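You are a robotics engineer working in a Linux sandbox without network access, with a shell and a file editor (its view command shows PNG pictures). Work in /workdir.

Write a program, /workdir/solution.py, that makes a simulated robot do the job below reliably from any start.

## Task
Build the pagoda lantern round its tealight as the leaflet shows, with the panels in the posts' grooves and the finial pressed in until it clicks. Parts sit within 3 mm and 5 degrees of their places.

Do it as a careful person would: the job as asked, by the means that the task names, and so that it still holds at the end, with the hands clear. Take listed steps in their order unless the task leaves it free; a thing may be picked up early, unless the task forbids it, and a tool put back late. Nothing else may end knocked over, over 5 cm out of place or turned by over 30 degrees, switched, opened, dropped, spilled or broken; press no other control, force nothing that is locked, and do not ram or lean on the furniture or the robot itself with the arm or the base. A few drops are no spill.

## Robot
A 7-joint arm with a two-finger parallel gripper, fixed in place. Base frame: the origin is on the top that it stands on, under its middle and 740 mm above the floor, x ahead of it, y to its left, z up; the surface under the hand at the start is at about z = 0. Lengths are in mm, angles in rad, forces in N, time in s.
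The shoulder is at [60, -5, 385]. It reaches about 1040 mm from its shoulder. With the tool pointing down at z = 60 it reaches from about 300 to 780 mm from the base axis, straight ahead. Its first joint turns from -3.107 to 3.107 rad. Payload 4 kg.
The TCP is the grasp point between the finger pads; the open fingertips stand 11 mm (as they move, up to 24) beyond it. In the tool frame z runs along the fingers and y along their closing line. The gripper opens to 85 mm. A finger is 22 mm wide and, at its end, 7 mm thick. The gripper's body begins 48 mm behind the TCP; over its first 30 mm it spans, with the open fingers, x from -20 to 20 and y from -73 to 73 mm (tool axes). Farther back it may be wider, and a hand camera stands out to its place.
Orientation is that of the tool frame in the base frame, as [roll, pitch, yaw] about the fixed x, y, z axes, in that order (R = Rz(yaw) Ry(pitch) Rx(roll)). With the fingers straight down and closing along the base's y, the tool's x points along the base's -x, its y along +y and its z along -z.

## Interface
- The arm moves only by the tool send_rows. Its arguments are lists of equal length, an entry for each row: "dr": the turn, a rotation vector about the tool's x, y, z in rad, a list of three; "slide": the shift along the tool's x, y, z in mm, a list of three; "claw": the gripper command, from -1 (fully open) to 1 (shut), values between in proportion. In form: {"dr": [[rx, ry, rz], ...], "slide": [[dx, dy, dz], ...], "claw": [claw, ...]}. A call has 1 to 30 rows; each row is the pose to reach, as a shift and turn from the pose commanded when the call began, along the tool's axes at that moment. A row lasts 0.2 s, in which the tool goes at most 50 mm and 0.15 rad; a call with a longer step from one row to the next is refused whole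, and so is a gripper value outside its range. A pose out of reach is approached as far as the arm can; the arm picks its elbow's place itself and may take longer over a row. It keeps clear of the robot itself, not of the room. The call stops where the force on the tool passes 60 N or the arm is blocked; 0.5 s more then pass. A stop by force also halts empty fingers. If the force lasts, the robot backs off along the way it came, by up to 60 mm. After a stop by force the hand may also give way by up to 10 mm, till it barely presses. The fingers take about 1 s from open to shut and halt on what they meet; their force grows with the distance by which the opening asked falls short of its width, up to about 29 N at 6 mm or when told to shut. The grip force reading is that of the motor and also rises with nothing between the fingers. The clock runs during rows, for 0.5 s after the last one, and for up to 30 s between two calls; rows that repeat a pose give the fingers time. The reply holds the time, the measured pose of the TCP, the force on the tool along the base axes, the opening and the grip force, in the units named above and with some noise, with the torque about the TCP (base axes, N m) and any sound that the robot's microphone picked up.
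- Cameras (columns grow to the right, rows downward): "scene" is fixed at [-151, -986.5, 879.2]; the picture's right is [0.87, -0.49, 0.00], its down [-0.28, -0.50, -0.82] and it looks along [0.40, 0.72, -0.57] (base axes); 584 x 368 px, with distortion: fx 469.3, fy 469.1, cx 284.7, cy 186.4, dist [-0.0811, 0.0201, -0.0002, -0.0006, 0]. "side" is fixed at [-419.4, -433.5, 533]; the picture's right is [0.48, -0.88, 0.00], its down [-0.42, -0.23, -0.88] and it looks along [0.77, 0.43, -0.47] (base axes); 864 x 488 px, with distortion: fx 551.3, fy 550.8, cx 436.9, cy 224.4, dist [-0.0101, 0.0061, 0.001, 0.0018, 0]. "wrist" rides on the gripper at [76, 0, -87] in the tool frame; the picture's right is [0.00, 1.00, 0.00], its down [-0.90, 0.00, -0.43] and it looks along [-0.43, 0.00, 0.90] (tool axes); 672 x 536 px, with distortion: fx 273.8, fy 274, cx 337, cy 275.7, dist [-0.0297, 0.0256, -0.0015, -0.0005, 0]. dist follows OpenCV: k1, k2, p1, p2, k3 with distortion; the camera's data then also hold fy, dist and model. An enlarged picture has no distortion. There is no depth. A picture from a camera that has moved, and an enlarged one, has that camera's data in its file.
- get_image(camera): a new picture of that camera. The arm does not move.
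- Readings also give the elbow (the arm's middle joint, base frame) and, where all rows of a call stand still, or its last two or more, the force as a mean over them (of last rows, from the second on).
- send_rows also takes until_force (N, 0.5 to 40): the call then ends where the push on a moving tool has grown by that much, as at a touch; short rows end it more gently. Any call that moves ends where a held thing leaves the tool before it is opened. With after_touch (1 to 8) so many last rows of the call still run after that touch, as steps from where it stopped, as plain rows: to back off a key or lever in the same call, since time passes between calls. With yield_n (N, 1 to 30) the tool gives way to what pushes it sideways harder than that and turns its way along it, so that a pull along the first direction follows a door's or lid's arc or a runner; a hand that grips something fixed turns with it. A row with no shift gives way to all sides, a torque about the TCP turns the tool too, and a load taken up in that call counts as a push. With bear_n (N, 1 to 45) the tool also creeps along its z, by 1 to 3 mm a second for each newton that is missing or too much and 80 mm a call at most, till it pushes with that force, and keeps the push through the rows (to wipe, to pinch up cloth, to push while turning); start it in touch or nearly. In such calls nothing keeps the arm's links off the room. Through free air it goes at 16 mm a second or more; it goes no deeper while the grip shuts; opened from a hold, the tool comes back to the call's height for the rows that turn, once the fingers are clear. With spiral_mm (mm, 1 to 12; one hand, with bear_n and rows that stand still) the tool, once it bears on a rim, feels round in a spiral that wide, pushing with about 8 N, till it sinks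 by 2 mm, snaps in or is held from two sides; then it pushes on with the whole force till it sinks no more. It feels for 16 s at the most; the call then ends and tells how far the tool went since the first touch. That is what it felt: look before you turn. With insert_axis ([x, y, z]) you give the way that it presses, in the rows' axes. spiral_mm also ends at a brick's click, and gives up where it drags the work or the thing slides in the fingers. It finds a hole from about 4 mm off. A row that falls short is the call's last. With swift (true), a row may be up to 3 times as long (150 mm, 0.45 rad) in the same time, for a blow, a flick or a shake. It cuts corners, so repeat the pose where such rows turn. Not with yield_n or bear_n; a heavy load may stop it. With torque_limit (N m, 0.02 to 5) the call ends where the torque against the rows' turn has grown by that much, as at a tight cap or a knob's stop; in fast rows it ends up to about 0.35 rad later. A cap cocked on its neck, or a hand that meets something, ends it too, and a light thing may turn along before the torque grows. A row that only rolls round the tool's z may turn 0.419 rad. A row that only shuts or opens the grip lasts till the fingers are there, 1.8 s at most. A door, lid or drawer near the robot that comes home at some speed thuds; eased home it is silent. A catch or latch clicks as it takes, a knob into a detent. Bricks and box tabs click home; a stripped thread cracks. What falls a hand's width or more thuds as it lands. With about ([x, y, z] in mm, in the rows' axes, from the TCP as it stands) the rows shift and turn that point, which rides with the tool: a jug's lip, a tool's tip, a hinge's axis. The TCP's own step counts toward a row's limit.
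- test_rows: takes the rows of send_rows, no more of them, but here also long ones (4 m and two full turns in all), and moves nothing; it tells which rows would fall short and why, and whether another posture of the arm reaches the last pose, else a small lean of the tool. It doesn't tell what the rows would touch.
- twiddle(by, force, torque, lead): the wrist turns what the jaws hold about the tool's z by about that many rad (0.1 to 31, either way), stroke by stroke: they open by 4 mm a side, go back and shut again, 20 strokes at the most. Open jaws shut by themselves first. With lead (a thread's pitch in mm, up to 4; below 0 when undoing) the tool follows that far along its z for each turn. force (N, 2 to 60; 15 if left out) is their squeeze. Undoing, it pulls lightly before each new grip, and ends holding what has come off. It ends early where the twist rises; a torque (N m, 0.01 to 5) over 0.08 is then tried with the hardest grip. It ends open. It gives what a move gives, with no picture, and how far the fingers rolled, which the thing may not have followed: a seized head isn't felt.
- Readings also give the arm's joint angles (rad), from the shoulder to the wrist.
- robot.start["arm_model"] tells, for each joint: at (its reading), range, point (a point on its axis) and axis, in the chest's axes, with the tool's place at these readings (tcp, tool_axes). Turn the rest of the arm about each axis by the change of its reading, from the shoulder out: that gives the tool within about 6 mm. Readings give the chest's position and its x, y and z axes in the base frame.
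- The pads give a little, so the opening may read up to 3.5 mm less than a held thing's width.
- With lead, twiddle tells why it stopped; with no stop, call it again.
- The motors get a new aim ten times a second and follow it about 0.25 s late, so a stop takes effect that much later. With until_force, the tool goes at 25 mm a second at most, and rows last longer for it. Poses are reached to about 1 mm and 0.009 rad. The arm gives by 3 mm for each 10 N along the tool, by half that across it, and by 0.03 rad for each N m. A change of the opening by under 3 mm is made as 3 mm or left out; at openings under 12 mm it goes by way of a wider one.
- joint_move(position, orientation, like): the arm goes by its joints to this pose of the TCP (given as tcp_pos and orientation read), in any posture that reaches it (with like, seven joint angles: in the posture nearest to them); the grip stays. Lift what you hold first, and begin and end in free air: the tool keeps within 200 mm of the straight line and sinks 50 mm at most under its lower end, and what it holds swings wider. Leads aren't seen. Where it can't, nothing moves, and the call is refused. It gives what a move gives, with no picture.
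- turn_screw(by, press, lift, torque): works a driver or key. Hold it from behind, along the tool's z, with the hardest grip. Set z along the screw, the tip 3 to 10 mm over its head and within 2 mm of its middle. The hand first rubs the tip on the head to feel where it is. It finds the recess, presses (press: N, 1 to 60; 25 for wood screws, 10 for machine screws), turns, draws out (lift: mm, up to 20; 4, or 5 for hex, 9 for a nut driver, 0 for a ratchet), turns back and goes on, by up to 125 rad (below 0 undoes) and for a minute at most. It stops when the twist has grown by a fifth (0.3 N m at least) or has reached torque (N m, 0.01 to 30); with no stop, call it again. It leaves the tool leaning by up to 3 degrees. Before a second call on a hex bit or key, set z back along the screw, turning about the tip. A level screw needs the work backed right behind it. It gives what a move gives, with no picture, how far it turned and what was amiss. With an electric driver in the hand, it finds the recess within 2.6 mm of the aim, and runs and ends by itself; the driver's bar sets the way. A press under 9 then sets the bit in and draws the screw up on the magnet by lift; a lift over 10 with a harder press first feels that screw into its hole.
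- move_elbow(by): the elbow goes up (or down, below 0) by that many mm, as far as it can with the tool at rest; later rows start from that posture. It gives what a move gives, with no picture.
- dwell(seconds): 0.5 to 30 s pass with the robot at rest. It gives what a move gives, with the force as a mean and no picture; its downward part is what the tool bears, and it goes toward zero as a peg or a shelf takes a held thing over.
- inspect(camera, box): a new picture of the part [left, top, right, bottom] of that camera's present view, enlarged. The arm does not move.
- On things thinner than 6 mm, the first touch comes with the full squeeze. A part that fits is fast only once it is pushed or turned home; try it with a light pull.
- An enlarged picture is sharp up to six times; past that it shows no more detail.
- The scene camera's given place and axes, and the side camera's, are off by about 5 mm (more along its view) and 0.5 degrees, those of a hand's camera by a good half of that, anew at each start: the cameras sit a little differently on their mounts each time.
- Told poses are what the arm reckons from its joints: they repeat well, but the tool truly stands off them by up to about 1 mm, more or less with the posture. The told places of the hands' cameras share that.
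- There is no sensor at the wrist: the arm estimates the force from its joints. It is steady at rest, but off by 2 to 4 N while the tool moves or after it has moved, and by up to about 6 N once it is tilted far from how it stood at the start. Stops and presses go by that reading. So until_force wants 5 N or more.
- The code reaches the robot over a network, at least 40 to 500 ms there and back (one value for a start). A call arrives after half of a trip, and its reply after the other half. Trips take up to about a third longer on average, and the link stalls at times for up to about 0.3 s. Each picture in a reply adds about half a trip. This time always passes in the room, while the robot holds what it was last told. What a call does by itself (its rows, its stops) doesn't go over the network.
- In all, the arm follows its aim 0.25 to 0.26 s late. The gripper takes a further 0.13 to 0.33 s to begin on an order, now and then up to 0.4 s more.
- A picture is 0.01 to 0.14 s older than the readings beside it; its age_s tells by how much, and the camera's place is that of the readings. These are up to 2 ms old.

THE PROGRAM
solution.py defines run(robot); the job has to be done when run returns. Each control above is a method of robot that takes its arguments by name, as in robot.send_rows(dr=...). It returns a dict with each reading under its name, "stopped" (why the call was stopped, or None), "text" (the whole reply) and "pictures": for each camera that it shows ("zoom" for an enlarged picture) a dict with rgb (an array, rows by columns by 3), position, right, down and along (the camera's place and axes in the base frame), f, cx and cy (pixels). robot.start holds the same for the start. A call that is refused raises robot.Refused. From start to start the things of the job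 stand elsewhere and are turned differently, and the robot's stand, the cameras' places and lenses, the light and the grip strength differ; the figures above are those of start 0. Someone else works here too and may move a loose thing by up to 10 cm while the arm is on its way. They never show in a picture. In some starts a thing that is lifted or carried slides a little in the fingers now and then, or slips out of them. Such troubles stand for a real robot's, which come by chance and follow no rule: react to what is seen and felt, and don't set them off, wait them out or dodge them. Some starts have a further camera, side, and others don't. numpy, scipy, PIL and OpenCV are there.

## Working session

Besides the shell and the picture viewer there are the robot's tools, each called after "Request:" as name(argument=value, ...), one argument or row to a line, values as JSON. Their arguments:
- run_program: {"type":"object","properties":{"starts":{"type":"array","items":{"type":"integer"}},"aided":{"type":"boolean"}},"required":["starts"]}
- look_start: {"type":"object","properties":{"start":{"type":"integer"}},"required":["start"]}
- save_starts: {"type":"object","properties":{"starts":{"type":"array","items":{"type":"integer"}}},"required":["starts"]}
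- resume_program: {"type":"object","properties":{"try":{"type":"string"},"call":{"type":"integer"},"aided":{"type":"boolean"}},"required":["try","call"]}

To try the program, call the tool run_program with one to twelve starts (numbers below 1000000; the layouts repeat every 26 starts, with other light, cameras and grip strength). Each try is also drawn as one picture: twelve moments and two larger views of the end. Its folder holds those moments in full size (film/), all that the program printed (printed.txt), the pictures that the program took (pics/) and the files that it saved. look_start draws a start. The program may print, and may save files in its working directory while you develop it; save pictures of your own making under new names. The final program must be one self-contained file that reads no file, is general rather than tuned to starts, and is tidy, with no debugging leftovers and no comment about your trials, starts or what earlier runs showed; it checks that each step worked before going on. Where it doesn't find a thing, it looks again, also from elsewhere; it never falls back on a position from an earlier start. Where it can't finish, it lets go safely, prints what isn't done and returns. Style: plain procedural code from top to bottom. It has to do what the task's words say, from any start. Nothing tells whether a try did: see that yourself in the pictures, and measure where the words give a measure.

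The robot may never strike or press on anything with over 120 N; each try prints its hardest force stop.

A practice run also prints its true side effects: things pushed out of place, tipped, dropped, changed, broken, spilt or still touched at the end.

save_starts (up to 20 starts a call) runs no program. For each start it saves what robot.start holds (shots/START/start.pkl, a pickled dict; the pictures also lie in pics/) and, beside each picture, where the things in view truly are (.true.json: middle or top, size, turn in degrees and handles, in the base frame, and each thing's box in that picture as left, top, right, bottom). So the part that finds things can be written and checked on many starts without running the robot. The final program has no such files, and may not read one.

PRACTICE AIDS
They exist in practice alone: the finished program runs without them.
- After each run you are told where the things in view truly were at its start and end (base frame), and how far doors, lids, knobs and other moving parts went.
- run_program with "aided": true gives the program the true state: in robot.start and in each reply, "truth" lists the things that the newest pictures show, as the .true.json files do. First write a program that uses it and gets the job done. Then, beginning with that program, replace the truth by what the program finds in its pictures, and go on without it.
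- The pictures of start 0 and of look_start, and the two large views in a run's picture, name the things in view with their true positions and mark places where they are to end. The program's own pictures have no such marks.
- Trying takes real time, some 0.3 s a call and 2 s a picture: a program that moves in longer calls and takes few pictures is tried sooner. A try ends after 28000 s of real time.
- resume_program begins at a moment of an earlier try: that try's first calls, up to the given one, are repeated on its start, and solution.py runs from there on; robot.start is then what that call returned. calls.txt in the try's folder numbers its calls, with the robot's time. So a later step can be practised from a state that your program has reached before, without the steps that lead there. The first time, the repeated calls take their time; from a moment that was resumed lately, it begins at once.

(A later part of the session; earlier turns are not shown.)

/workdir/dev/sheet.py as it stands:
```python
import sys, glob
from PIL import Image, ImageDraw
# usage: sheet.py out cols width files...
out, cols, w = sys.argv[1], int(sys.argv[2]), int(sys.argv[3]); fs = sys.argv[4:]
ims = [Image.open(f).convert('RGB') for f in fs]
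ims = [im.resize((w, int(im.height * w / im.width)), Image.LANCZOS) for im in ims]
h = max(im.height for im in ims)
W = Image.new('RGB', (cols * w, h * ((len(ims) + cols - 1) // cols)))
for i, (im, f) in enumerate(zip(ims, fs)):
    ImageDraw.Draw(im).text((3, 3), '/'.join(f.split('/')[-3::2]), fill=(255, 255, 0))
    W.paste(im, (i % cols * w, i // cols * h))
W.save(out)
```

Request:
run_program(
  starts=[22],
  aided=true,
)

```text
start 22: the program ran to its end; ended at 197 s after 99 calls; force stops 0; side effects: none; picture: runs/006_start22/film.png
truly, at the start (base frame, mm): lantern plinth middle [375.0, 54.0, 12.0], turned -129.0 degrees; battery tealight middle [314.0, -60.0, 17.0], turned 178.0 degrees; grooved post middle [669.0, 181.0, 66.0], turned -135.0 degrees; fretwork panel middle [545.0, 284.0, 57.0], turned -135.0 degrees; grooved post middle [631.0, 143.0, 66.0], turned -135.0 degrees; fretwork panel middle [466.0, 204.0, 57.0], turned -135.0 degrees; grooved post middle [593.0, 105.0, 66.0], turned -135.0 degrees; fretwork panel middle [602.0, 227.0, 57.0], turned -135.0 degrees; grooved post middle [554.0, 66.0, 66.0], turned -135.0 degrees; fretwork panel middle [523.0, 148.0, 57.0], turned -135.0 degrees; large roof middle [289.0, -207.0, 27.0], turned 45.0 degrees; upper storey middle [363.0, -404.0, 25.0], turned 28.0 degrees; small roof middle [57.0, -440.0, 23.0], turned 51.0 degrees; brass finial middle [180.0, -281.0, 10.0], turned -26.0 degrees; leaflet middle [689.0, -49.0, 133.0], turned -123.0 degrees
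truly, at the end (base frame, mm): lantern plinth middle [375.0, 54.0, 12.0], turned -129.0 degrees; battery tealight middle [314.0, -60.0, 17.0], turned 178.0 degrees; grooved post middle [669.0, 181.0, 66.0], turned -135.0 degrees; fretwork panel middle [545.0, 284.0, 57.0], turned -135.0 degrees; grooved post middle [631.0, 143.0, 66.0], turned -135.0 degrees; fretwork panel middle [466.0, 204.0, 57.0], turned -135.0 degrees; grooved post middle [593.0, 105.0, 66.0], turned -135.0 degrees; fretwork panel middle [602.0, 227.0, 57.0], turned -135.0 degrees; grooved post middle [554.0, 66.0, 66.0], turned -135.0 degrees; fretwork panel middle [523.0, 148.0, 57.0], turned -135.0 degrees; large roof middle [288.0, -207.0, 27.0], turned 45.0 degrees; upper storey middle [362.0, -404.0, 25.0], turned 28.0 degrees; small roof middle [58.0, -440.0, 23.0], turned 51.0 degrees; brass finial middle [180.0, -281.0, 10.0], turned -26.0 degrees; white bead middle [-145.0, -457.0, 17.0], turned 135.0 degrees; green bead middle [-179.0, -424.0, 17.0], turned 135.0 degrees
  0.    0.  ] dp [-0.2 -0.5 -0.4] fk [1.2 0.1 0.3] t 111.5 None
upper t 115.9 [362.3, -404.9, 49.5] [-3.136, -0.003, -1.075] F [-1.2, 1.4, 2.6] gap 66.4 0.1 None [-0.923, 0.951, 0.017, 1.651, -0.037, 0.536, -0.11]
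gripped t 120.0 [362.8, -404.7, 49.5] [-3.136, -0.002, -1.075] F [-0.6, 1.2, 1.7] gap 42.0 35.9 None [-0.923, 0.951, 0.017, 1.651, -0.037, 0.538, -0.11]
lifted t 122.2 [362.6, -404.0, 110.6] [3.14, -0.001, -1.084] F [-0.6, -0.1, -1.5] gap 42.0 35.4 None [-0.908, 0.833, 0.033, 1.648, -0.037, 0.661, -0.124]
jump [ 330. -230.  400.] ikerr 0.00 dq [ 0.02  0.    0.02  0.   -0.   -0.    0.01] dp [-0.4 -0.4  0. ] fk [0.5 0.6 0.1] t 134.1 None
 t 134.1 [329.6, -230.4, 400.0] [-3.136, -0.963, -2.871] F [-1.3, 0.1, -0.1] gap 42.0 35.8 None [-0.271, 0.658, 0.059, 1.377, 0.487, 1.925, -2.564]
jump [ 363. -404.  380.] ikerr 0.00 dq [ 0.01 -0.    0.02  0.01 -0.01 -0.01  0.01] dp [ 0.2  0.  -0.4] fk [0.4 0.  0.4] t 144.7 None
set t 148.9 [362.1, -404.3, 55.8] [3.142, 0.003, -1.082] F [-0.8, 1.0, 3.1] gap 42.0 35.8 stopped in row 4: the force on the tool changed by as much as was asked; the commanded pose now lies on the row's line, as far along as the tool got [-0.915, 0.941, 0.03, 1.648, -0.044, 0.559, -0.113]
jump [  57. -440.  330.] ikerr 0.00 dq [ 0.03  0.    0.04  0.   -0.02 -0.    0.01] dp [ 0.  -0.5 -0.5] fk [ 0.4 -0.4 -0.2] t 156.9 None
small t 161.3 [57.5, -440.0, 55.1] [3.14, 0.0, -2.251] F [-2.1, 0.3, 2.9] gap 48.0 0.0 None [-1.559, 0.871, 0.03, 1.885, -0.056, 0.387, -0.623]
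gripped t 165.3 [57.4, -440.2, 55.6] [3.14, 0.0, -2.251] F [-2.4, 0.0, 3.1] gap 24.0 36.7 None [-1.559, 0.869, 0.03, 1.885, -0.056, 0.387, -0.623]
lifted t 167.3 [56.6, -439.7, 114.7] [3.14, 0.0, -2.251] F [-0.9, 0.6, -1.0] gap 24.0 37.2 None [-1.55, 0.737, 0.044, 1.883, -0.056, 0.524, -0.62]
jump [ 330. -230.  400.] ikerr 0.00 dq [ 0.02  0.    0.03 -0.   -0.01 -0.01  0.02] dp [ 0.1 -0.3  0. ] fk [ 0.1 -0.1 -0.2] t 178.0 None
 t 178.0 [330.1, -230.3, 400.0] [3.138, -0.96, -2.864] F [-1.4, 0.4, -0.7] gap 24.0 36.9 None [-0.271, 0.658, 0.065, 1.375, 0.483, 1.923, -2.557]
jump [  57. -440.  380.] ikerr 0.00 dq [ 0.01 -0.    0.01  0.   -0.   -0.   -0.  ] dp [0.1 0.3 0.1] fk [1.1 0.2 0.1] t 187.2 None
set t 192.5 [57.6, -439.7, 55.3] [3.138, 0.0, -2.255] F [-1.8, 0.5, 3.0] gap 24.0 36.7 stopped in row 4: the force on the tool changed by as much as was asked; the commanded pose now lies on the row's line, as far along as the tool got [-1.569, 0.871, 0.01, 1.883, -0.016, 0.389, -0.663]
```

```bash
cd /workdir; head -56 runs/006_start22/printed.txt | cut -c1-230; f=(runs/006_start22/pics/*zoom.png); echo ${#f[@]}; python3 dev/sheet.py out/a.png 4 500 ${f[@]}
```

```text
[-512.7 -466.   534.4] 570.9
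jump [ 400. -150.  330.] ikerr 0.00 dq [-0.   -0.   -0.01  0.    0.   -0.   -0.  ] dp [-0.6  0.4  0.1] fk [ 0.7  0.  -0.3] t 4.1 None
claw -1 85.1 0.1 5.2
   then 85.1 0.0 6.6
claw -0.5 64.5 0.0 8.3
   then 64.5 0.1 9.8
claw 0 42.5 0.0 11.4
   then 42.5 0.0 12.9
claw 0.3 30.4 0.0 14.3
   then 30.4 0.1 15.8
claw 0.6 17.2 0.1 17.2
   then 17.2 0.1 18.6
claw 0.8 8.4 0.1 20.0
   then 8.4 0.0 21.4
claw 0.9 5.3 0.0 23.3
   then 5.3 0.0 24.7
claw 1 0.0 28.2 25.9
   then 0.0 27.9 27.5
claw 0.8 7.9 0.0 29.3
   then 7.9 0.1 30.8
claw 0.6 16.7 0.2 32.2
   then 16.7 0.0 33.6
claw 0 42.9 0.0 35.1
   then 42.9 0.0 36.5
claw -1 85.1 0.1 38.4
   then 85.1 0.1 39.9
step [0, 0, 0] [0. 0. 0.] [0. 0. 0.] [-0.5, 1.8, 1.2]
step [0.3, 0, 0] [0. 0. 0.] [0. 0. 0.] [-0.6, 1.7, 1.2]
step [0.3, 0, 0] [0. 0. 0.] [0. 0. 0.] [-0.6, 1.8, 1.2]
step [0.3, 0, 0] [ 0.7 -0.3 -0.2] [0. 0. 0.] [-1.0, 0.7, 0.8]
step [0.3, 0, 0] [0.6 0.8 0. ] [0. 0. 0.] [-2.0, 0.8, 0.7]
step [-0.5, 0, 0] [-0.  -0.1 -0. ] [0. 0. 0.] [-2.1, 0.8, 0.7]
step [-0.5, 0, 0] [-1.3 -0.1 -0.1] [0. 0. 0.] [-1.7, 1.5, 0.3]
step [0, 0.5, 0] [ 0.1 -0.  -0. ] [0. 0. 0.] [-1.7, 1.6, 0.3]
step [0, 0.5, 0] [0.4 0.7 0.3] [0. 0. 0.] [-1.9, 1.0, -0.3]
step [0, -1, 0] [-0.4 -0.9 -0.3] [0. 0. 0.] [-0.9, 1.1, 0.0]
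step [0, 0, 1] [-0.1  0.   1.2] [0. 0. 0.] [-1.1, 0.9, 1.6]
step [0, 0, -1] [ 0.   0.1 -1. ] [0. 0. 0.] [-2.0, 0.5, 1.5]
step [0, 0, 0] [-0.  -0.1  0.1] [0. 0. 0.] [-2.0, 0.5, 1.5]
step [5, 0, 0] [ 5.1 -0.2 -0. ] [0. 0. 0.] [-1.6, 0.1, 0.2]
step [0, 0, 0] [-0.1  0.   0. ] [0. 0. 0.] [-1.6, 0.1, 0.2]
step [-5, 0, 0] [-4.4  0.1 -0.1] [0. 0. 0.] [-0.8, 1.0, 0.3]
step [0, 0, 0] [0. 0. 0.] [0. 0. 0.] [-0.8, 0.9, 0.4]
jump [ 289. -207.  330.] ikerr 0.00 dq [-0.    0.   -0.    0.   -0.   -0.    0.01] dp [ 0.   0.  -0.3] fk [-0.1  0.5 -0.6] t 66.5 None
large t 70.7 [288.8, -207.1, 60.3] [3.138, 0.002, -0.791] F [-0.4, 0.3, 1.9] gap 73.9 0.0 None [-0.731, 0.78, 0.007, 2.32, -0.023, 0.044, -0.031]
gripped t 75.2 [288.4, -207.3, 59.9] [3.141, -0.005, -0.789] F [-2.7, 0.0, 1.4] gap 53.9 36.0 None [-0.74, 0.782, 0.002, 2.325, -0.019, 0.03, -0.028]
lifted t 77.4 [289.8, -207.2, 120.2] [3.142, 0.003, -0.782] F [-1.6, 1.8, -2.5] gap 53.9 36.4 None [-0.735, 0.588, 0.007, 2.307, -0.017, 0.248, -0.026]
jump [ 330. -230.  400.] ikerr 0.00 dq [ 0.02 -0.    0.04 -0.   -0.02 -0.01  0.02] dp [ 0.1  0.4 -0.3] fk [-0.  -0.4  0.4] t 89.7 None
 t 89.7 [330.1, -229.6, 399.7] [3.141, -0.956, -2.869] F [-0.6, 0.4, -2.8] gap 53.9 36.3 None [-0.264, 0.656, 0.079, 1.375, 0.476, 1.92, -2.553]
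jump [ 289. -207.  380.] ikerr 0.00 dq [ 0.04 -0.    0.04 -0.   -0.    0.    0.  ] dp [ 0.  -0.1  0.1] fk [ 0.5 -0.1  0.1] t 100.6 None
set t 105.0 [288.0, -207.5, 59.8] [3.142, -0.002, -0.785] F [-0.3, 1.3, -1.0] gap 53.9 35.9 stopped in row 4: the force on the tool changed by as much as was asked; the commanded pose now lies on the row's line, as far along as th
jump [ 363. -404.  330.] ikerr 0.00 dq [ 0.01  0.    0.02 -0.   -0.01  0.    0.  ] dp [-0.2 -0.5 -0.4] fk [1.2 0.1 0.3] t 111.5 None
upper t 115.9 [362.3, -404.9, 49.5] [-3.136, -0.003, -1.075] F [-1.2, 1.4, 2.6] gap 66.4 0.1 None [-0.923, 0.951, 0.017, 1.651, -0.037, 0.536, -0.11]
gripped t 120.0 [362.8, -404.7, 49.5] [-3.136, -0.002, -1.075] F [-0.6, 1.2, 1.7] gap 42.0 35.9 None [-0.923, 0.951, 0.017, 1.651, -0.037, 0.538, -0.11]
lifted t 122.2 [362.6, -404.0, 110.6] [3.14, -0.001, -1.084] F [-0.6, -0.1, -1.5] gap 42.0 35.4 None [-0.908, 0.833, 0.033, 1.648, -0.037, 0.661, -0.124]
jump [ 330. -230.  400.] ikerr 0.00 dq [ 0.02  0.    0.02  0.   -0.   -0.    0.01] dp [-0.4 -0.4  0. ] fk [0.5 0.6 0.1] t 134.1 None
15
```

View /workdir/out/a.png

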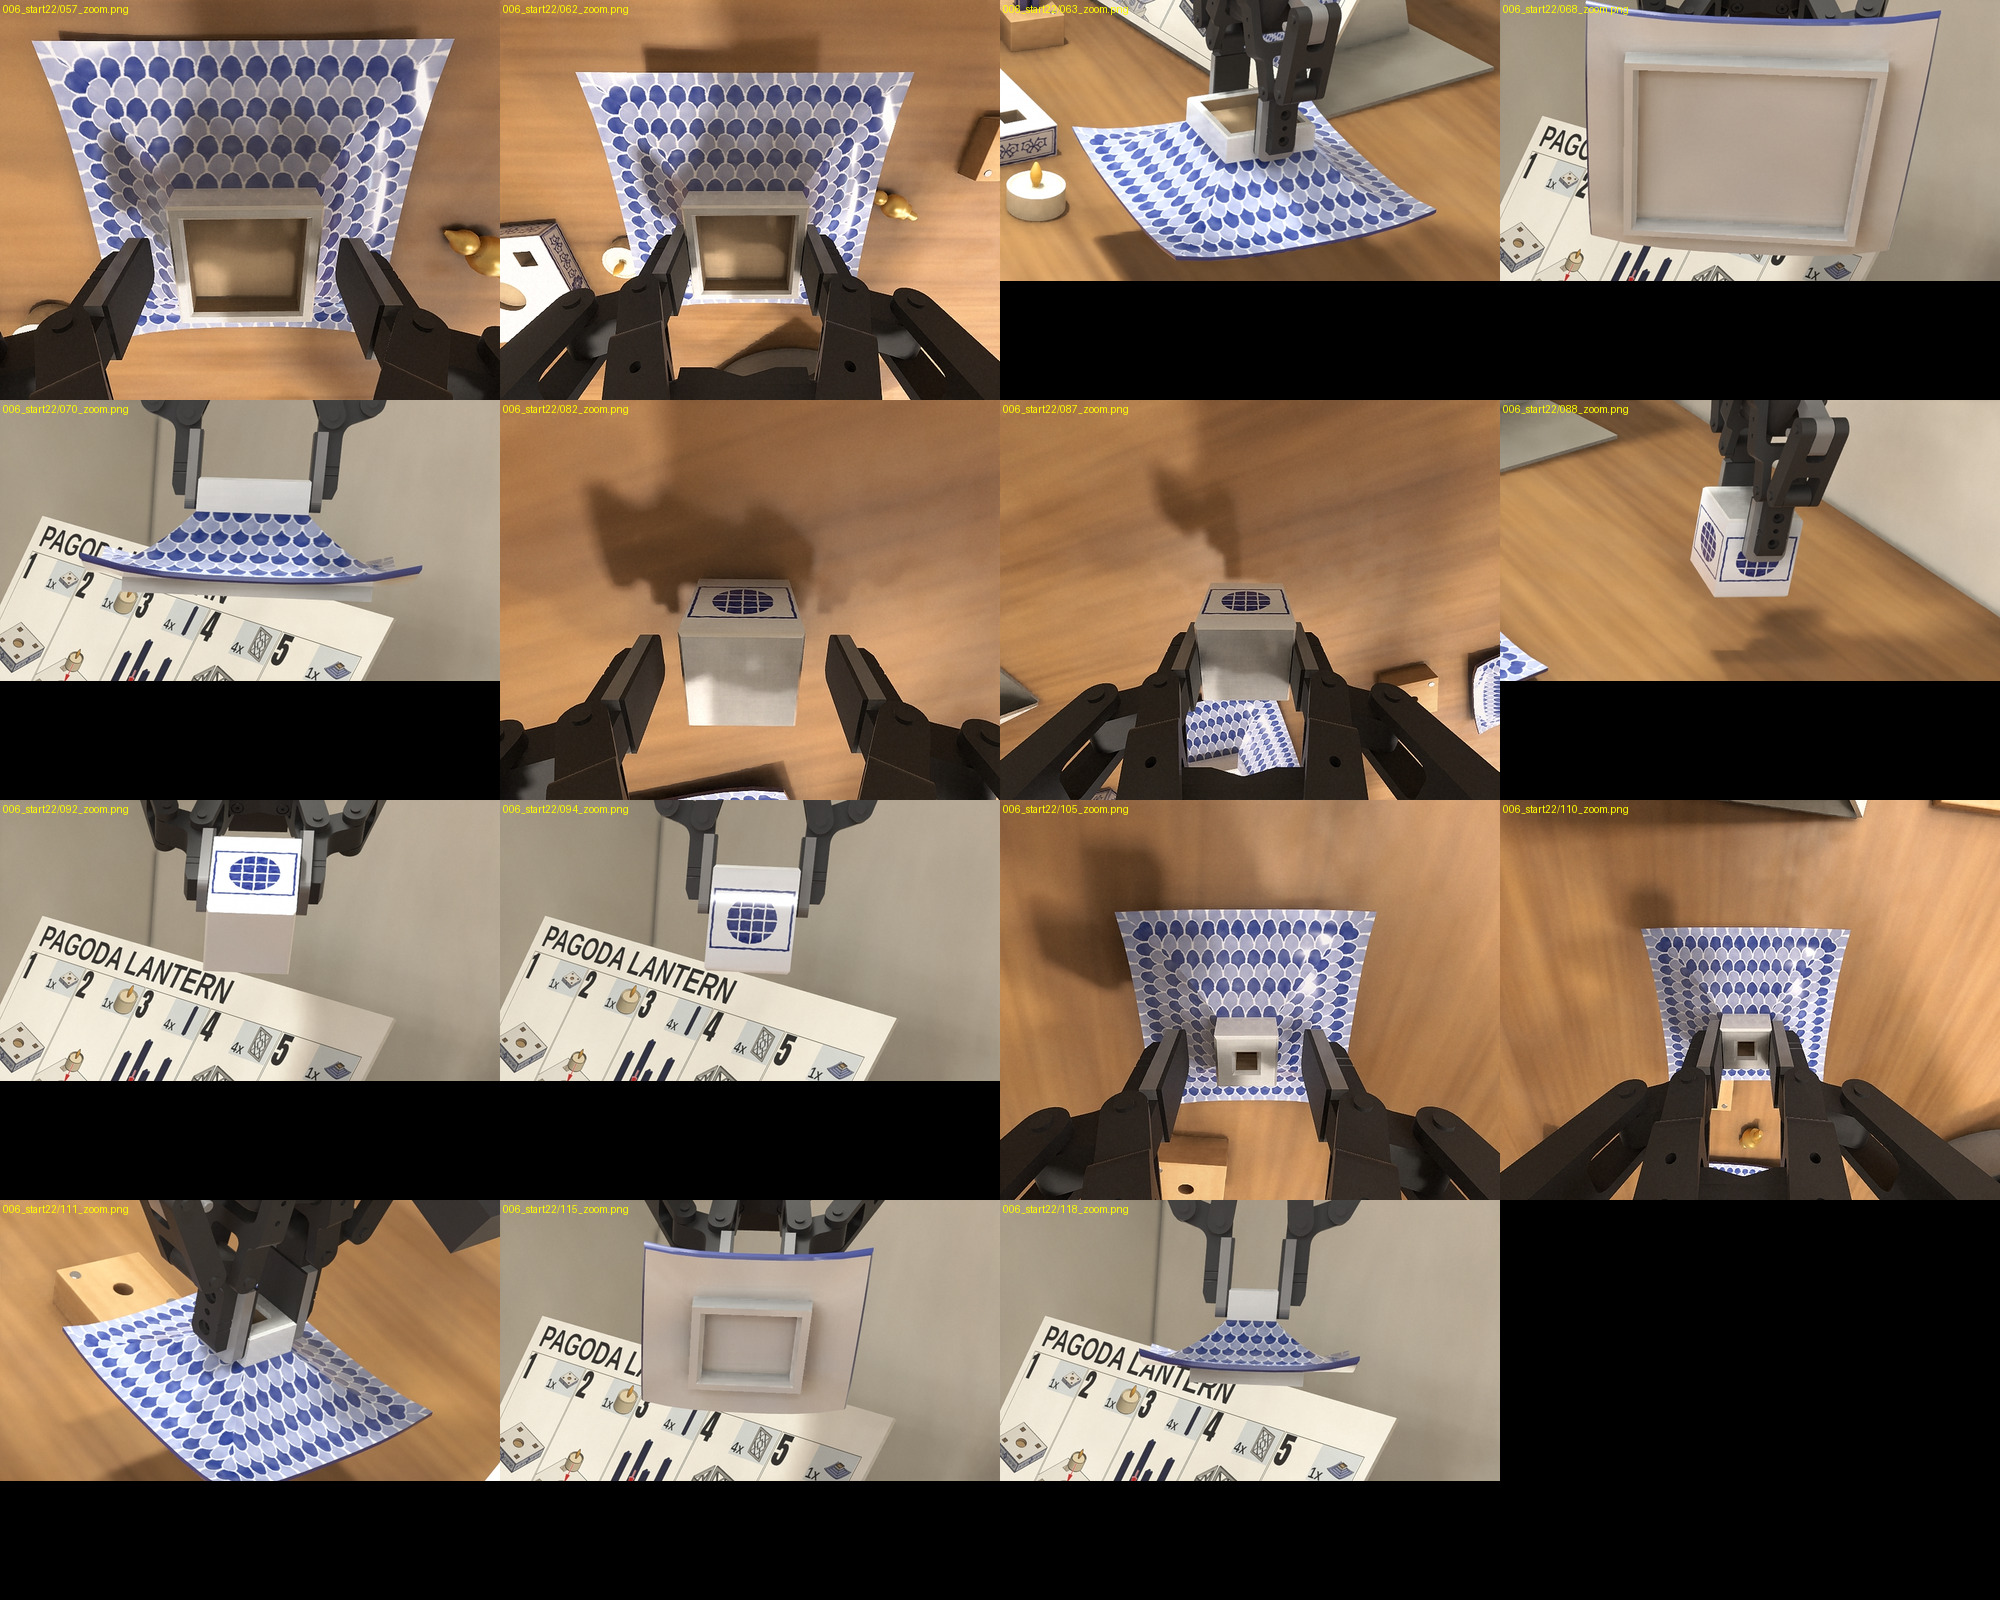

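```bash
cd /workdir
cat > dev/meas.py <<'EOF'
import numpy as np, cv2, json
from scipy.spatial.transform import Rotation as Rot
from scipy.optimize import least_squares
from scipy.ndimage import gaussian_filter1d
np.set_printoptions(suppress=True, linewidth=170, precision=2)
def load(f):
    c = json.load(open(f + '.json')); c['rgb'] = cv2.imread(f + '.png')[:, :, ::-1].astype(np.float32)
    c['R'] = np.array([c['right'], c['down'], c['along']]).T; c['p'] = np.array(c['position']); return c
def proj(c, P):
    d = (np.array(P, float) - c['p']) @ c['R']
    return d[..., :2] / d[..., 2:] * c['f'] + [c['cx'], c['cy']]
def back(c, uv, z):
    d = c['R'] @ np.array([(uv[0] - c['cx']) / c['f'], (uv[1] - c['cy']) / c['f'], 1]); return c['p'] + d * (z - c['p'][2]) / d[2]
def scan(c, a, b, thr=3, w=3):
    """edge positions along an image row/column segment"""
    a, b = np.array(a, float), np.array(b, float); n = int(np.linalg.norm(b - a) * 4); t = (b - a) / np.linalg.norm(b - a)
    pts = a + np.arange(n)[:, None] * t / 4
    pts = (pts[None] + np.arange(-w, w + 1)[:, None, None] * np.array([-t[1], t[0]])).astype(np.float32)
    v = cv2.remap(c['rgb'], pts[..., 0], pts[..., 1], cv2.INTER_CUBIC).mean(0)
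    g = gaussian_filter1d(v, 2.5, axis=0, order=1) * 4; m = np.linalg.norm(g, axis=1)
    return [(np.round(pts[w, i], 2), round(float(m[i] * np.sign(g[i].sum())))) for i in range(1, n - 1) if m[i] > thr and m[i] > m[i - 1] and m[i] >= m[i + 1]]
EOF
cat > dev/t2.py <<'EOF'
exec(open('dev/meas.py').read())
D='runs/005_start21/pics/'
def rep(name,f,a,b,z,thr=8):
    c=load(D+f+'_zoom'); e=scan(c,a,b,thr); P=np.array([back(c,u,z) for u,_ in e]); s=np.linalg.norm(P-P[0],axis=1); s-=s[-1]/2
    print(name,'camz %.1f'%c['p'][2],' '.join(f'{v:.2f}({g})' for v,(_,g) in zip(s,e)))
rep('plinth sockets','004',(140,155),(540,157),24,14)
rep('plinth sockets','004',(224,70),(222,470),24,14)
rep('plinth recess','004',(140,271),(540,271),24,14)
rep('post blocks','050',(270,248),(450,248),124)
rep('post core','050',(270,294),(450,294),124)
rep('post core v','050',(361,200),(361,390),124)
rep('post blocks v','050',(314,200),(314,390),124)
rep('rack','050',(560,130),(560,440),28)
rep('large collar','025',(272,270),(408,270),54)
rep('small collar','040',(296,270),(386,270),45)
rep('small collar','040',(341,226),(341,316),45)
c=load(D+'019_zoom')
for y in (105,112,120,150,175,183,195,220,255,290,320,333,345,365,390,410,430,443):
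    e=scan(c,(250,y),(450,y),5,1); print(y,[(float(u[0]),g) for u,g in e if True][::max(1,len(e)-1)], c['f'])
EOF
python3 dev/t2.py; python3 -c "
from PIL import Image
D='/workdir/runs/006_start22/pics/'
W=Image.new('RGB',(1728,1464))
for i,f in enumerate(['068','070','115','118','094','111']):
    W.paste(Image.open(D+f+'_zoom.png'),(i%2*864,i//2*488))
W.save('/workdir/out/a.png')"; cat runs/006_start22/pics/{068,070,115,118,094}_zoom.json
```

```text
plinth sockets camz 224.7 -69.49(131) -68.71(-15) -53.80(-159) -48.77(30) -36.46(135) 36.24(-118) 49.30(-36) 53.78(138) 54.66(-14) 69.49(-117)
plinth sockets camz 224.7 -69.50(119) -54.66(19) -53.78(-162) -49.52(35) -36.32(160) 23.18(-15) 36.38(-115) 53.86(110) 69.50(-84)
plinth recess camz 224.7 -69.50(137) -20.65(-89) 20.57(64) 69.50(-127)
post blocks camz 304.2 -8.18(-74) -7.41(50) -7.16(-10) -2.98(-56) -2.43(-9) -1.99(-46) 0.32(55) 1.03(11) 2.05(-40) 2.32(18) 2.87(59) 3.09(-32) 7.32(-38) 7.93(-14) 8.18(81)
post core camz 304.2 -7.59(-32) -7.17(-57) -6.79(-9) -5.55(25) -4.67(36) 3.68(-101) 4.62(10) 7.31(9) 7.59(11)
post core v camz 304.2 -5.91(-53) -5.50(-10) -3.63(23) -3.27(63) 5.03(-99) 5.91(11)
post blocks v camz 304.2 -8.18(-80) -7.90(32) -7.71(-27) -7.43(107) -7.19(-76) -3.01(-49) -2.43(-10) -2.02(-45) -1.14(12) 0.26(36) 1.00(8) 2.05(-31) 2.32(29) 2.57(-18) 2.84(108) 3.09(-82) 7.30(-39) 8.18(79)
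rack camz 304.2 -23.84(45) 20.26(-26) 20.89(29) 21.18(-33) 21.44(14) 21.69(-10) 22.53(16) 23.46(-10) 23.84(65)
large collar camz 250.6 -27.94(-12) -27.30(68) -23.15(-83) -21.77(-104) -20.91(41) -18.15(8) 21.23(-26) 22.09(108) 23.04(-11) 23.68(43) 26.87(-44) 27.94(-43)
small collar camz 240.0 -12.62(69) -11.65(10) -6.10(-63) -5.28(8) -4.61(-129) -2.28(41) 3.93(108) 5.35(33) 10.90(-48) 11.94(-111) 12.62(10)
small collar camz 240.0 -12.62(80) -11.65(40) -6.03(-32) -5.28(12) -4.61(-137) -1.99(14) 4.00(86) 4.60(-9) 5.35(44) 11.05(-9) 11.95(-74) 12.62(15)
105 [(332.25, -42), (376.5, 50)] 1358.5
112 [(325.25, 6), (380.25, 44)] 1358.5
120 [(323.75, -48), (384.5, 47)] 1358.5
150 [(323.0, -49), (383.5, 41)] 1358.5
175 [(293.0, -38), (408.5, 6)] 1358.5
183 [(292.75, -46), (411.5, 31)] 1358.5
195 [(293.25, -46), (410.0, 25)] 1358.5
220 [(278.5, -32), (419.5, 12)] 1358.5
255 [(269.25, -39), (430.0, 13)] 1358.5
290 [(276.25, -21), (423.0, -12)] 1358.5
320 [(287.75, -17), (418.0, 7)] 1358.5
333 [(294.75, -7), (405.75, 16)] 1358.5
345 [(299.25, -19), (414.0, 6)] 1358.5
365 [(296.25, -18), (415.0, 6)] 1358.5
390 [(303.5, -18), (389.0, 14)] 1358.5
410 [(318.5, -16), (381.0, 5)] 1358.5
430 [(331.0, -17), (362.75, 7)] 1358.5
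443 [(335.5, -15), (353.0, 13)] 1358.5
{"position": [-512.7, -466.0, 534.4], "right": [0.4475, -0.8943, 0.0], "down": [-0.4208, -0.2105, -0.8824], "along": [0.7891, 0.3949, -0.4705], "f": 2847.1, "cx": -134.5, "cy": 1123.0, "age_s": 0.027}{"position": [-512.7, -466.0, 534.4], "right": [0.4475, -0.8943, 0.0], "down": [-0.4208, -0.2105, -0.8824], "along": [0.7891, 0.3949, -0.4705], "f": 2847.1, "cx": -134.5, "cy": 1123.0, "age_s": 0.033}{"position": [-512.7, -466.0, 534.4], "right": [0.4475, -0.8943, 0.0], "down": [-0.4208, -0.2105, -0.8824], "along": [0.7891, 0.3949, -0.4705], "f": 2847.1, "cx": -134.5, "cy": 1123.0, "age_s": 0.021}{"position": [-512.7, -466.0, 534.4], "right": [0.4475, -0.8943, 0.0], "down": [-0.4208, -0.2105, -0.8824], "along": [0.7891, 0.3949, -0.4705], "f": 2847.1, "cx": -129.7, "cy": 1123.0, "age_s": 0.047}{"position": [-512.7, -466.0, 534.4], "right": [0.4475, -0.8943, 0.0], "down": [-0.4208, -0.2105, -0.8824], "along": [0.7891, 0.3949, -0.4705], "f": 2847.1, "cx": -129.7, "cy": 1123.0, "age_s": 0.028}
```

View /workdir/out/a.png

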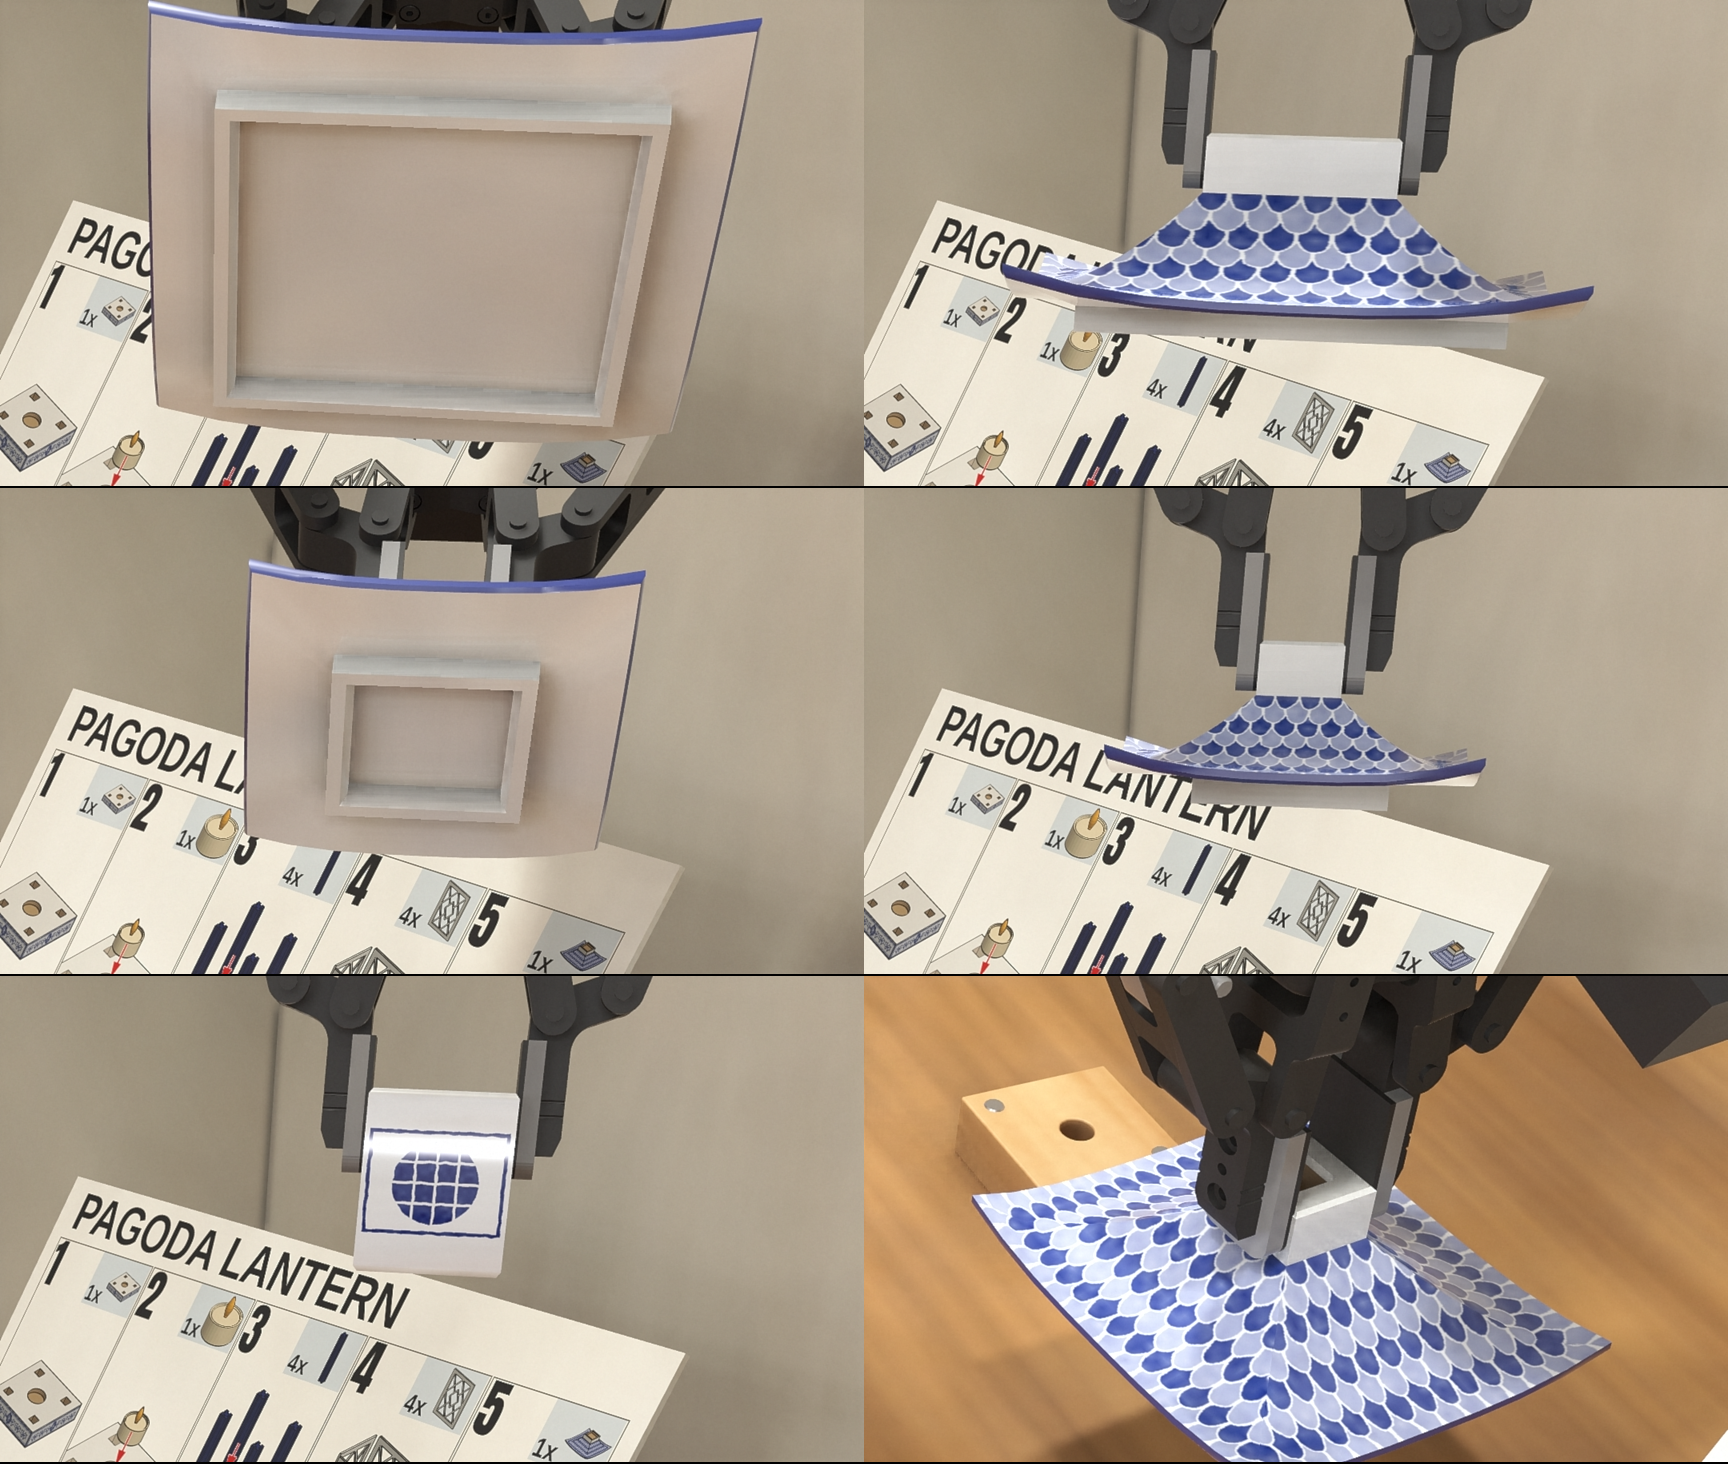

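```bash
cd /workdir
mkdir -p dev/src; cat > dev/src/10_base.py <<'EOF'
"""Build the pagoda lantern: tealight, posts, panels, large roof, upper storey, small roof, finial.

Lengths are in mm and angles in degrees unless a name says otherwise. A pose is a 4 x 4 matrix in
the base frame. A part's own frame has its origin in the middle of its foot and z upward.
"""
import cv2
import numpy as np
from scipy import ndimage
from scipy.spatial.transform import Rotation

S = {}


# ---------------------------------------------------------------- poses

def pose(x=0.0, y=0.0, z=0.0, yaw=0.0, pitch=0.0, roll=0.0):
    T = np.eye(4)
    T[:3, :3] = Rotation.from_euler('xyz', [roll, pitch, yaw], degrees=True).as_matrix()
    T[:3, 3] = x, y, z
    return T


def twist(d):
    """The pose of a shift d[:3] and a rotation vector d[3:] in rad."""
    T = np.eye(4)
    T[:3, :3] = Rotation.from_rotvec(d[3:]).as_matrix()
    T[:3, 3] = d[:3]
    return T


def untwist(T):
    return np.r_[T[:3, 3], Rotation.from_matrix(T[:3, :3]).as_rotvec()]


def inv(T):
    return np.linalg.inv(T)


def apply(T, points):
    return np.asarray(points, float) @ T[:3, :3].T + T[:3, 3]


def shifted(T, d):
    T = T.copy()
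    T[:3, 3] += d
    return T


def raised(T, dz):
    return shifted(T, (0, 0, dz))


def heading(v):
    return float(np.degrees(np.arctan2(v[1], v[0])))


def wrap(angle, period=360.0):
    return (angle + period / 2) % period - period / 2


def norm(v):
    return np.linalg.norm(v, axis=-1)


def tilt(T):
    return float(np.degrees(np.arccos(np.clip(T[2, 2], -1, 1))))


def hand_pose(point, yaw, lean):
    """Fingers down, the camera's side toward yaw; a positive lean lowers the camera's side."""
    return pose(*point, yaw, lean, 180)
EOF
cat > dev/t3.py <<'EOF'
exec(open('dev/src/10_base.py').read())
import pickle
np.set_printoptions(suppress=True, linewidth=170, precision=4)
print(hand_pose([0,0,0],0,20))
for i in range(0,26,3):
    s=pickle.load(open(f'shots/{i}/start.pkl','rb')); m=s['arm_model']; c=s['pictures']['wrist']
    T=np.eye(4); T[:3,:3]=np.array(m['tool_axes']).T; T[:3,3]=s['tcp_pos']
    C=np.eye(4); C[:3,:3]=np.array([c['right'],c['down'],c['along']]).T; C[:3,3]=c['position']
    T2=pose(*s['tcp_pos'],*np.degrees(s['orientation'])[::-1])
    M=inv(T)@C; M2=inv(T2)@C; print(M[:3,3],M[:3,2],M[:3,0],'|',M2[:3,3],M2[:3,2], c['f'],c['cx'],c['dist'][:2])
EOF
python3 dev/t3.py; python3 -c "
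from PIL import Image
W=Image.new('RGB',(1500,1000))
for i,(s,c,b) in enumerate([(0,'side',(500,0,700,130)),(22,'scene',(130,0,290,120)),(3,'scene',(210,10,340,130))]):
    im=Image.open(f'/workdir/shots/{s}/pics/000_{c}.png').crop(b); W.paste(im.resize((500,int(500*im.height/im.width)),Image.LANCZOS),(i*500,0))
for i,s in enumerate((5,23,25)):
    im=Image.open(f'/workdir/shots/{s}/pics/000_side.png'); W.paste(im.resize((750,424),Image.LANCZOS),(i*750,470)) if i<2 else 0
W.save('/workdir/out/a.png')"
```

```text
[[ 0.9397  0.     -0.342   0.    ]
 [ 0.     -1.     -0.      0.    ]
 [-0.342   0.     -0.9397  0.    ]
 [ 0.      0.      0.      1.    ]]
[ 75.6434   0.2618 -87.3619] [-0.4304  0.0001  0.9027] [-0.0007  1.     -0.0004] | [ 75.5997   0.3596 -87.3995] [-0.4299 -0.0007  0.9029] 273.8 337.0 [-0.0297  0.0256]
[ 76.6863  -0.2362 -87.2998] [-0.4308 -0.0006  0.9025] [0.0003 1.     0.0008] | [ 76.6255  -0.1331 -87.3535] [-0.4302 -0.0012  0.9028] 273.8 337.0 [-0.0297  0.0256]
[ 77.0175   0.0886 -87.0846] [-0.4306  0.0011  0.9025] [ 0.0008  1.     -0.0008] | [ 77.       0.0027 -87.1   ] [-0.4304  0.002   0.9026] 273.8 337.0 [-0.0297  0.0256]
[ 77.0654  -0.3209 -87.2309] [-0.4309  0.0006  0.9024] [-0.0015  1.     -0.0014] | [ 77.1002  -0.4203 -87.1998] [-0.4313  0.0015  0.9022] 273.8 337.0 [-0.0297  0.0256]
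[ 75.9997  -0.1692 -87.3001] [-0.4298  0.0002  0.903 ] [-0.0006  1.     -0.0006] | [ 75.9997  -0.1693 -87.3001] [-0.4298  0.0002  0.903 ] 273.8 337.0 [-0.0297  0.0256]
[ 77.0914   0.084  -87.2077] [-0.4305 -0.0002  0.9026] [-0.0009  1.     -0.0002] | [ 77.1001  -0.0745 -87.2   ] [-0.4306  0.0012  0.9026] 273.8 337.0 [-0.0297  0.0256]
[ 75.8738  -0.4228 -86.9228] [-0.4303  0.      0.9027] [-0.0018  1.     -0.0008] | [ 75.9002  -0.3904 -86.8998] [-0.4306  0.      0.9026] 273.8 337.0 [-0.0297  0.0256]
[ 76.7219   0.2182 -86.8692] [-0.4308  0.0004  0.9024] [ 0.0008  1.     -0.0001] | [ 76.6264   0.203  -86.9536] [-0.4298  0.0005  0.9029] 273.8 337.0 [-0.0297  0.0256]
[ 77.0522  -0.2318 -87.0537] [-0.4309 -0.0003  0.9023] [-0.0003  1.      0.0001] | [ 76.9999  -0.194  -87.1001] [-0.4304 -0.0008  0.9026] 273.8 337.0 [-0.0297  0.0256]
```

View /workdir/out/a.png

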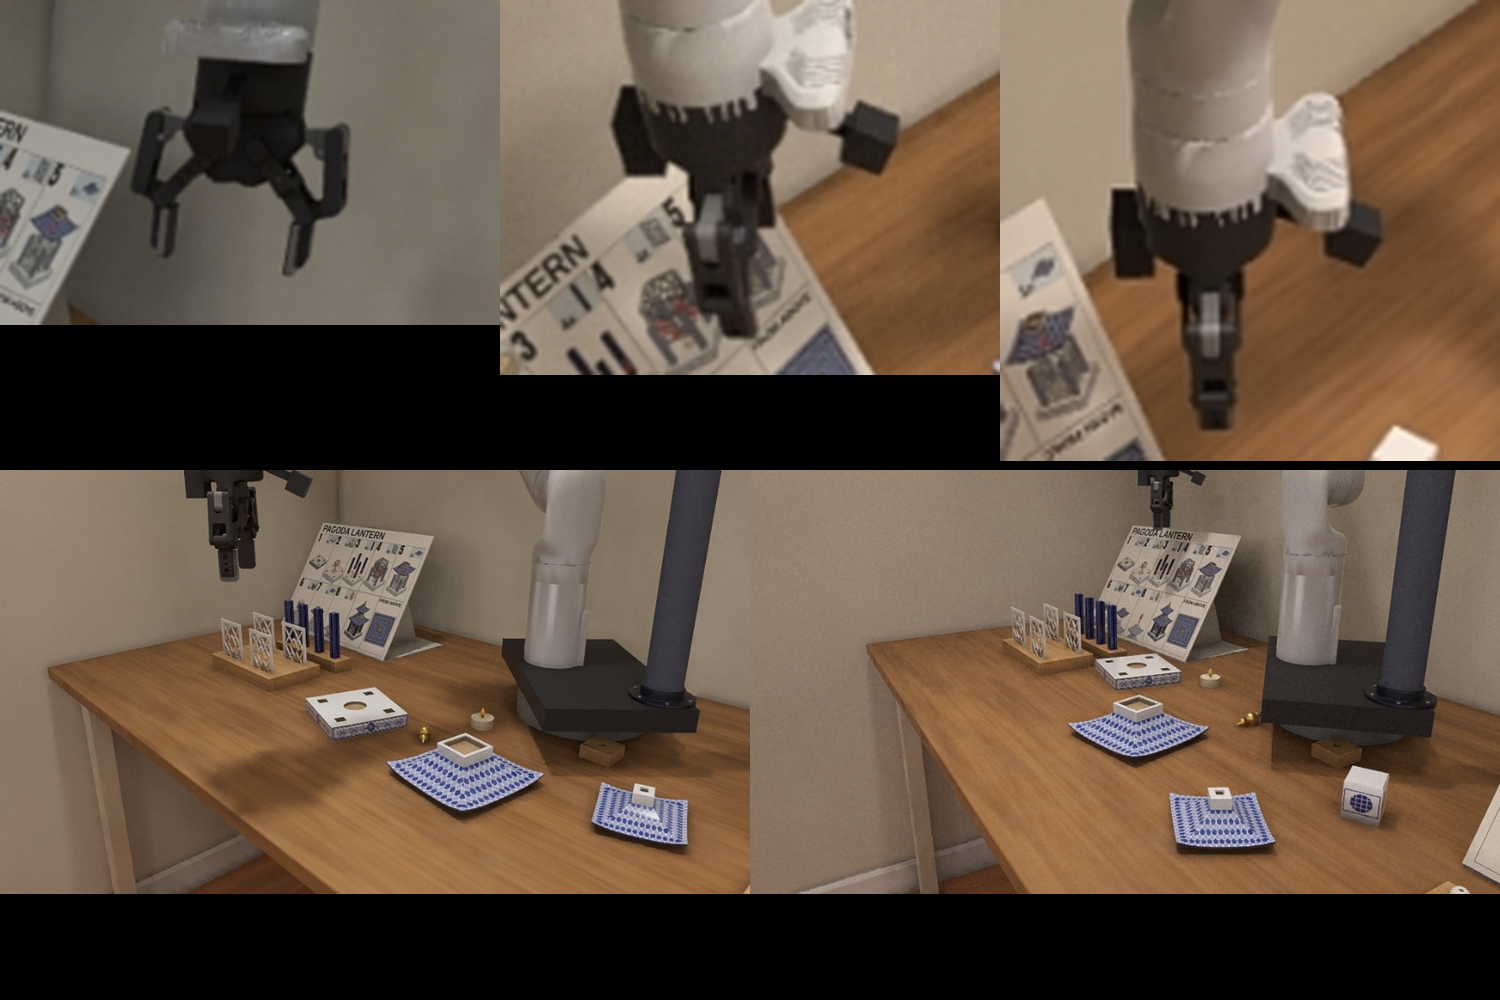

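```bash
cd /workdir; cat > dev/t4.py <<'EOF'
exec(open('dev/meas.py').read())
from PIL import Image
W=Image.new('RGB',(1752,736))
for j,(s,cam) in enumerate([(0,'side'),(3,'scene'),(5,'scene'),(18,'scene'),(23,'side'),(25,'scene')]):
    c=load(f'shots/{s}/pics/000_{cam}')
    if j==0:
        for uv in [(136,292),(248,227),(435,290),(348,378)]: print(back(c,uv,100))
    K=np.array([[c['f'],0,c['cx']],[0,c['fy'],c['cy']],[0,0,1]])
    im=cv2.undistort(c['rgb'].astype(np.uint8),K,np.array(c['dist'])).copy()
    for z in (70,100):
        P=np.array([[x,y,z] for x,y in [(118,-170),(118,170),(-118,170),(-118,-170)]])
        cv2.polylines(im,[(proj(c,P)*8).astype(np.int32)],True,(0,255,0),1,cv2.LINE_AA,3)
    W.paste(Image.fromarray(im).resize((584,int(584*im.shape[0]/im.shape[1]))),(j%3*584,j//3*368))
W.save('out/a.png')
EOF
python3 dev/t4.py
```

```text
[-80.58 216.81 100.  ]
[125.93 221.36 100.  ]
[ 118.25 -133.82  100.  ]
[ -72.43 -131.22  100.  ]
```

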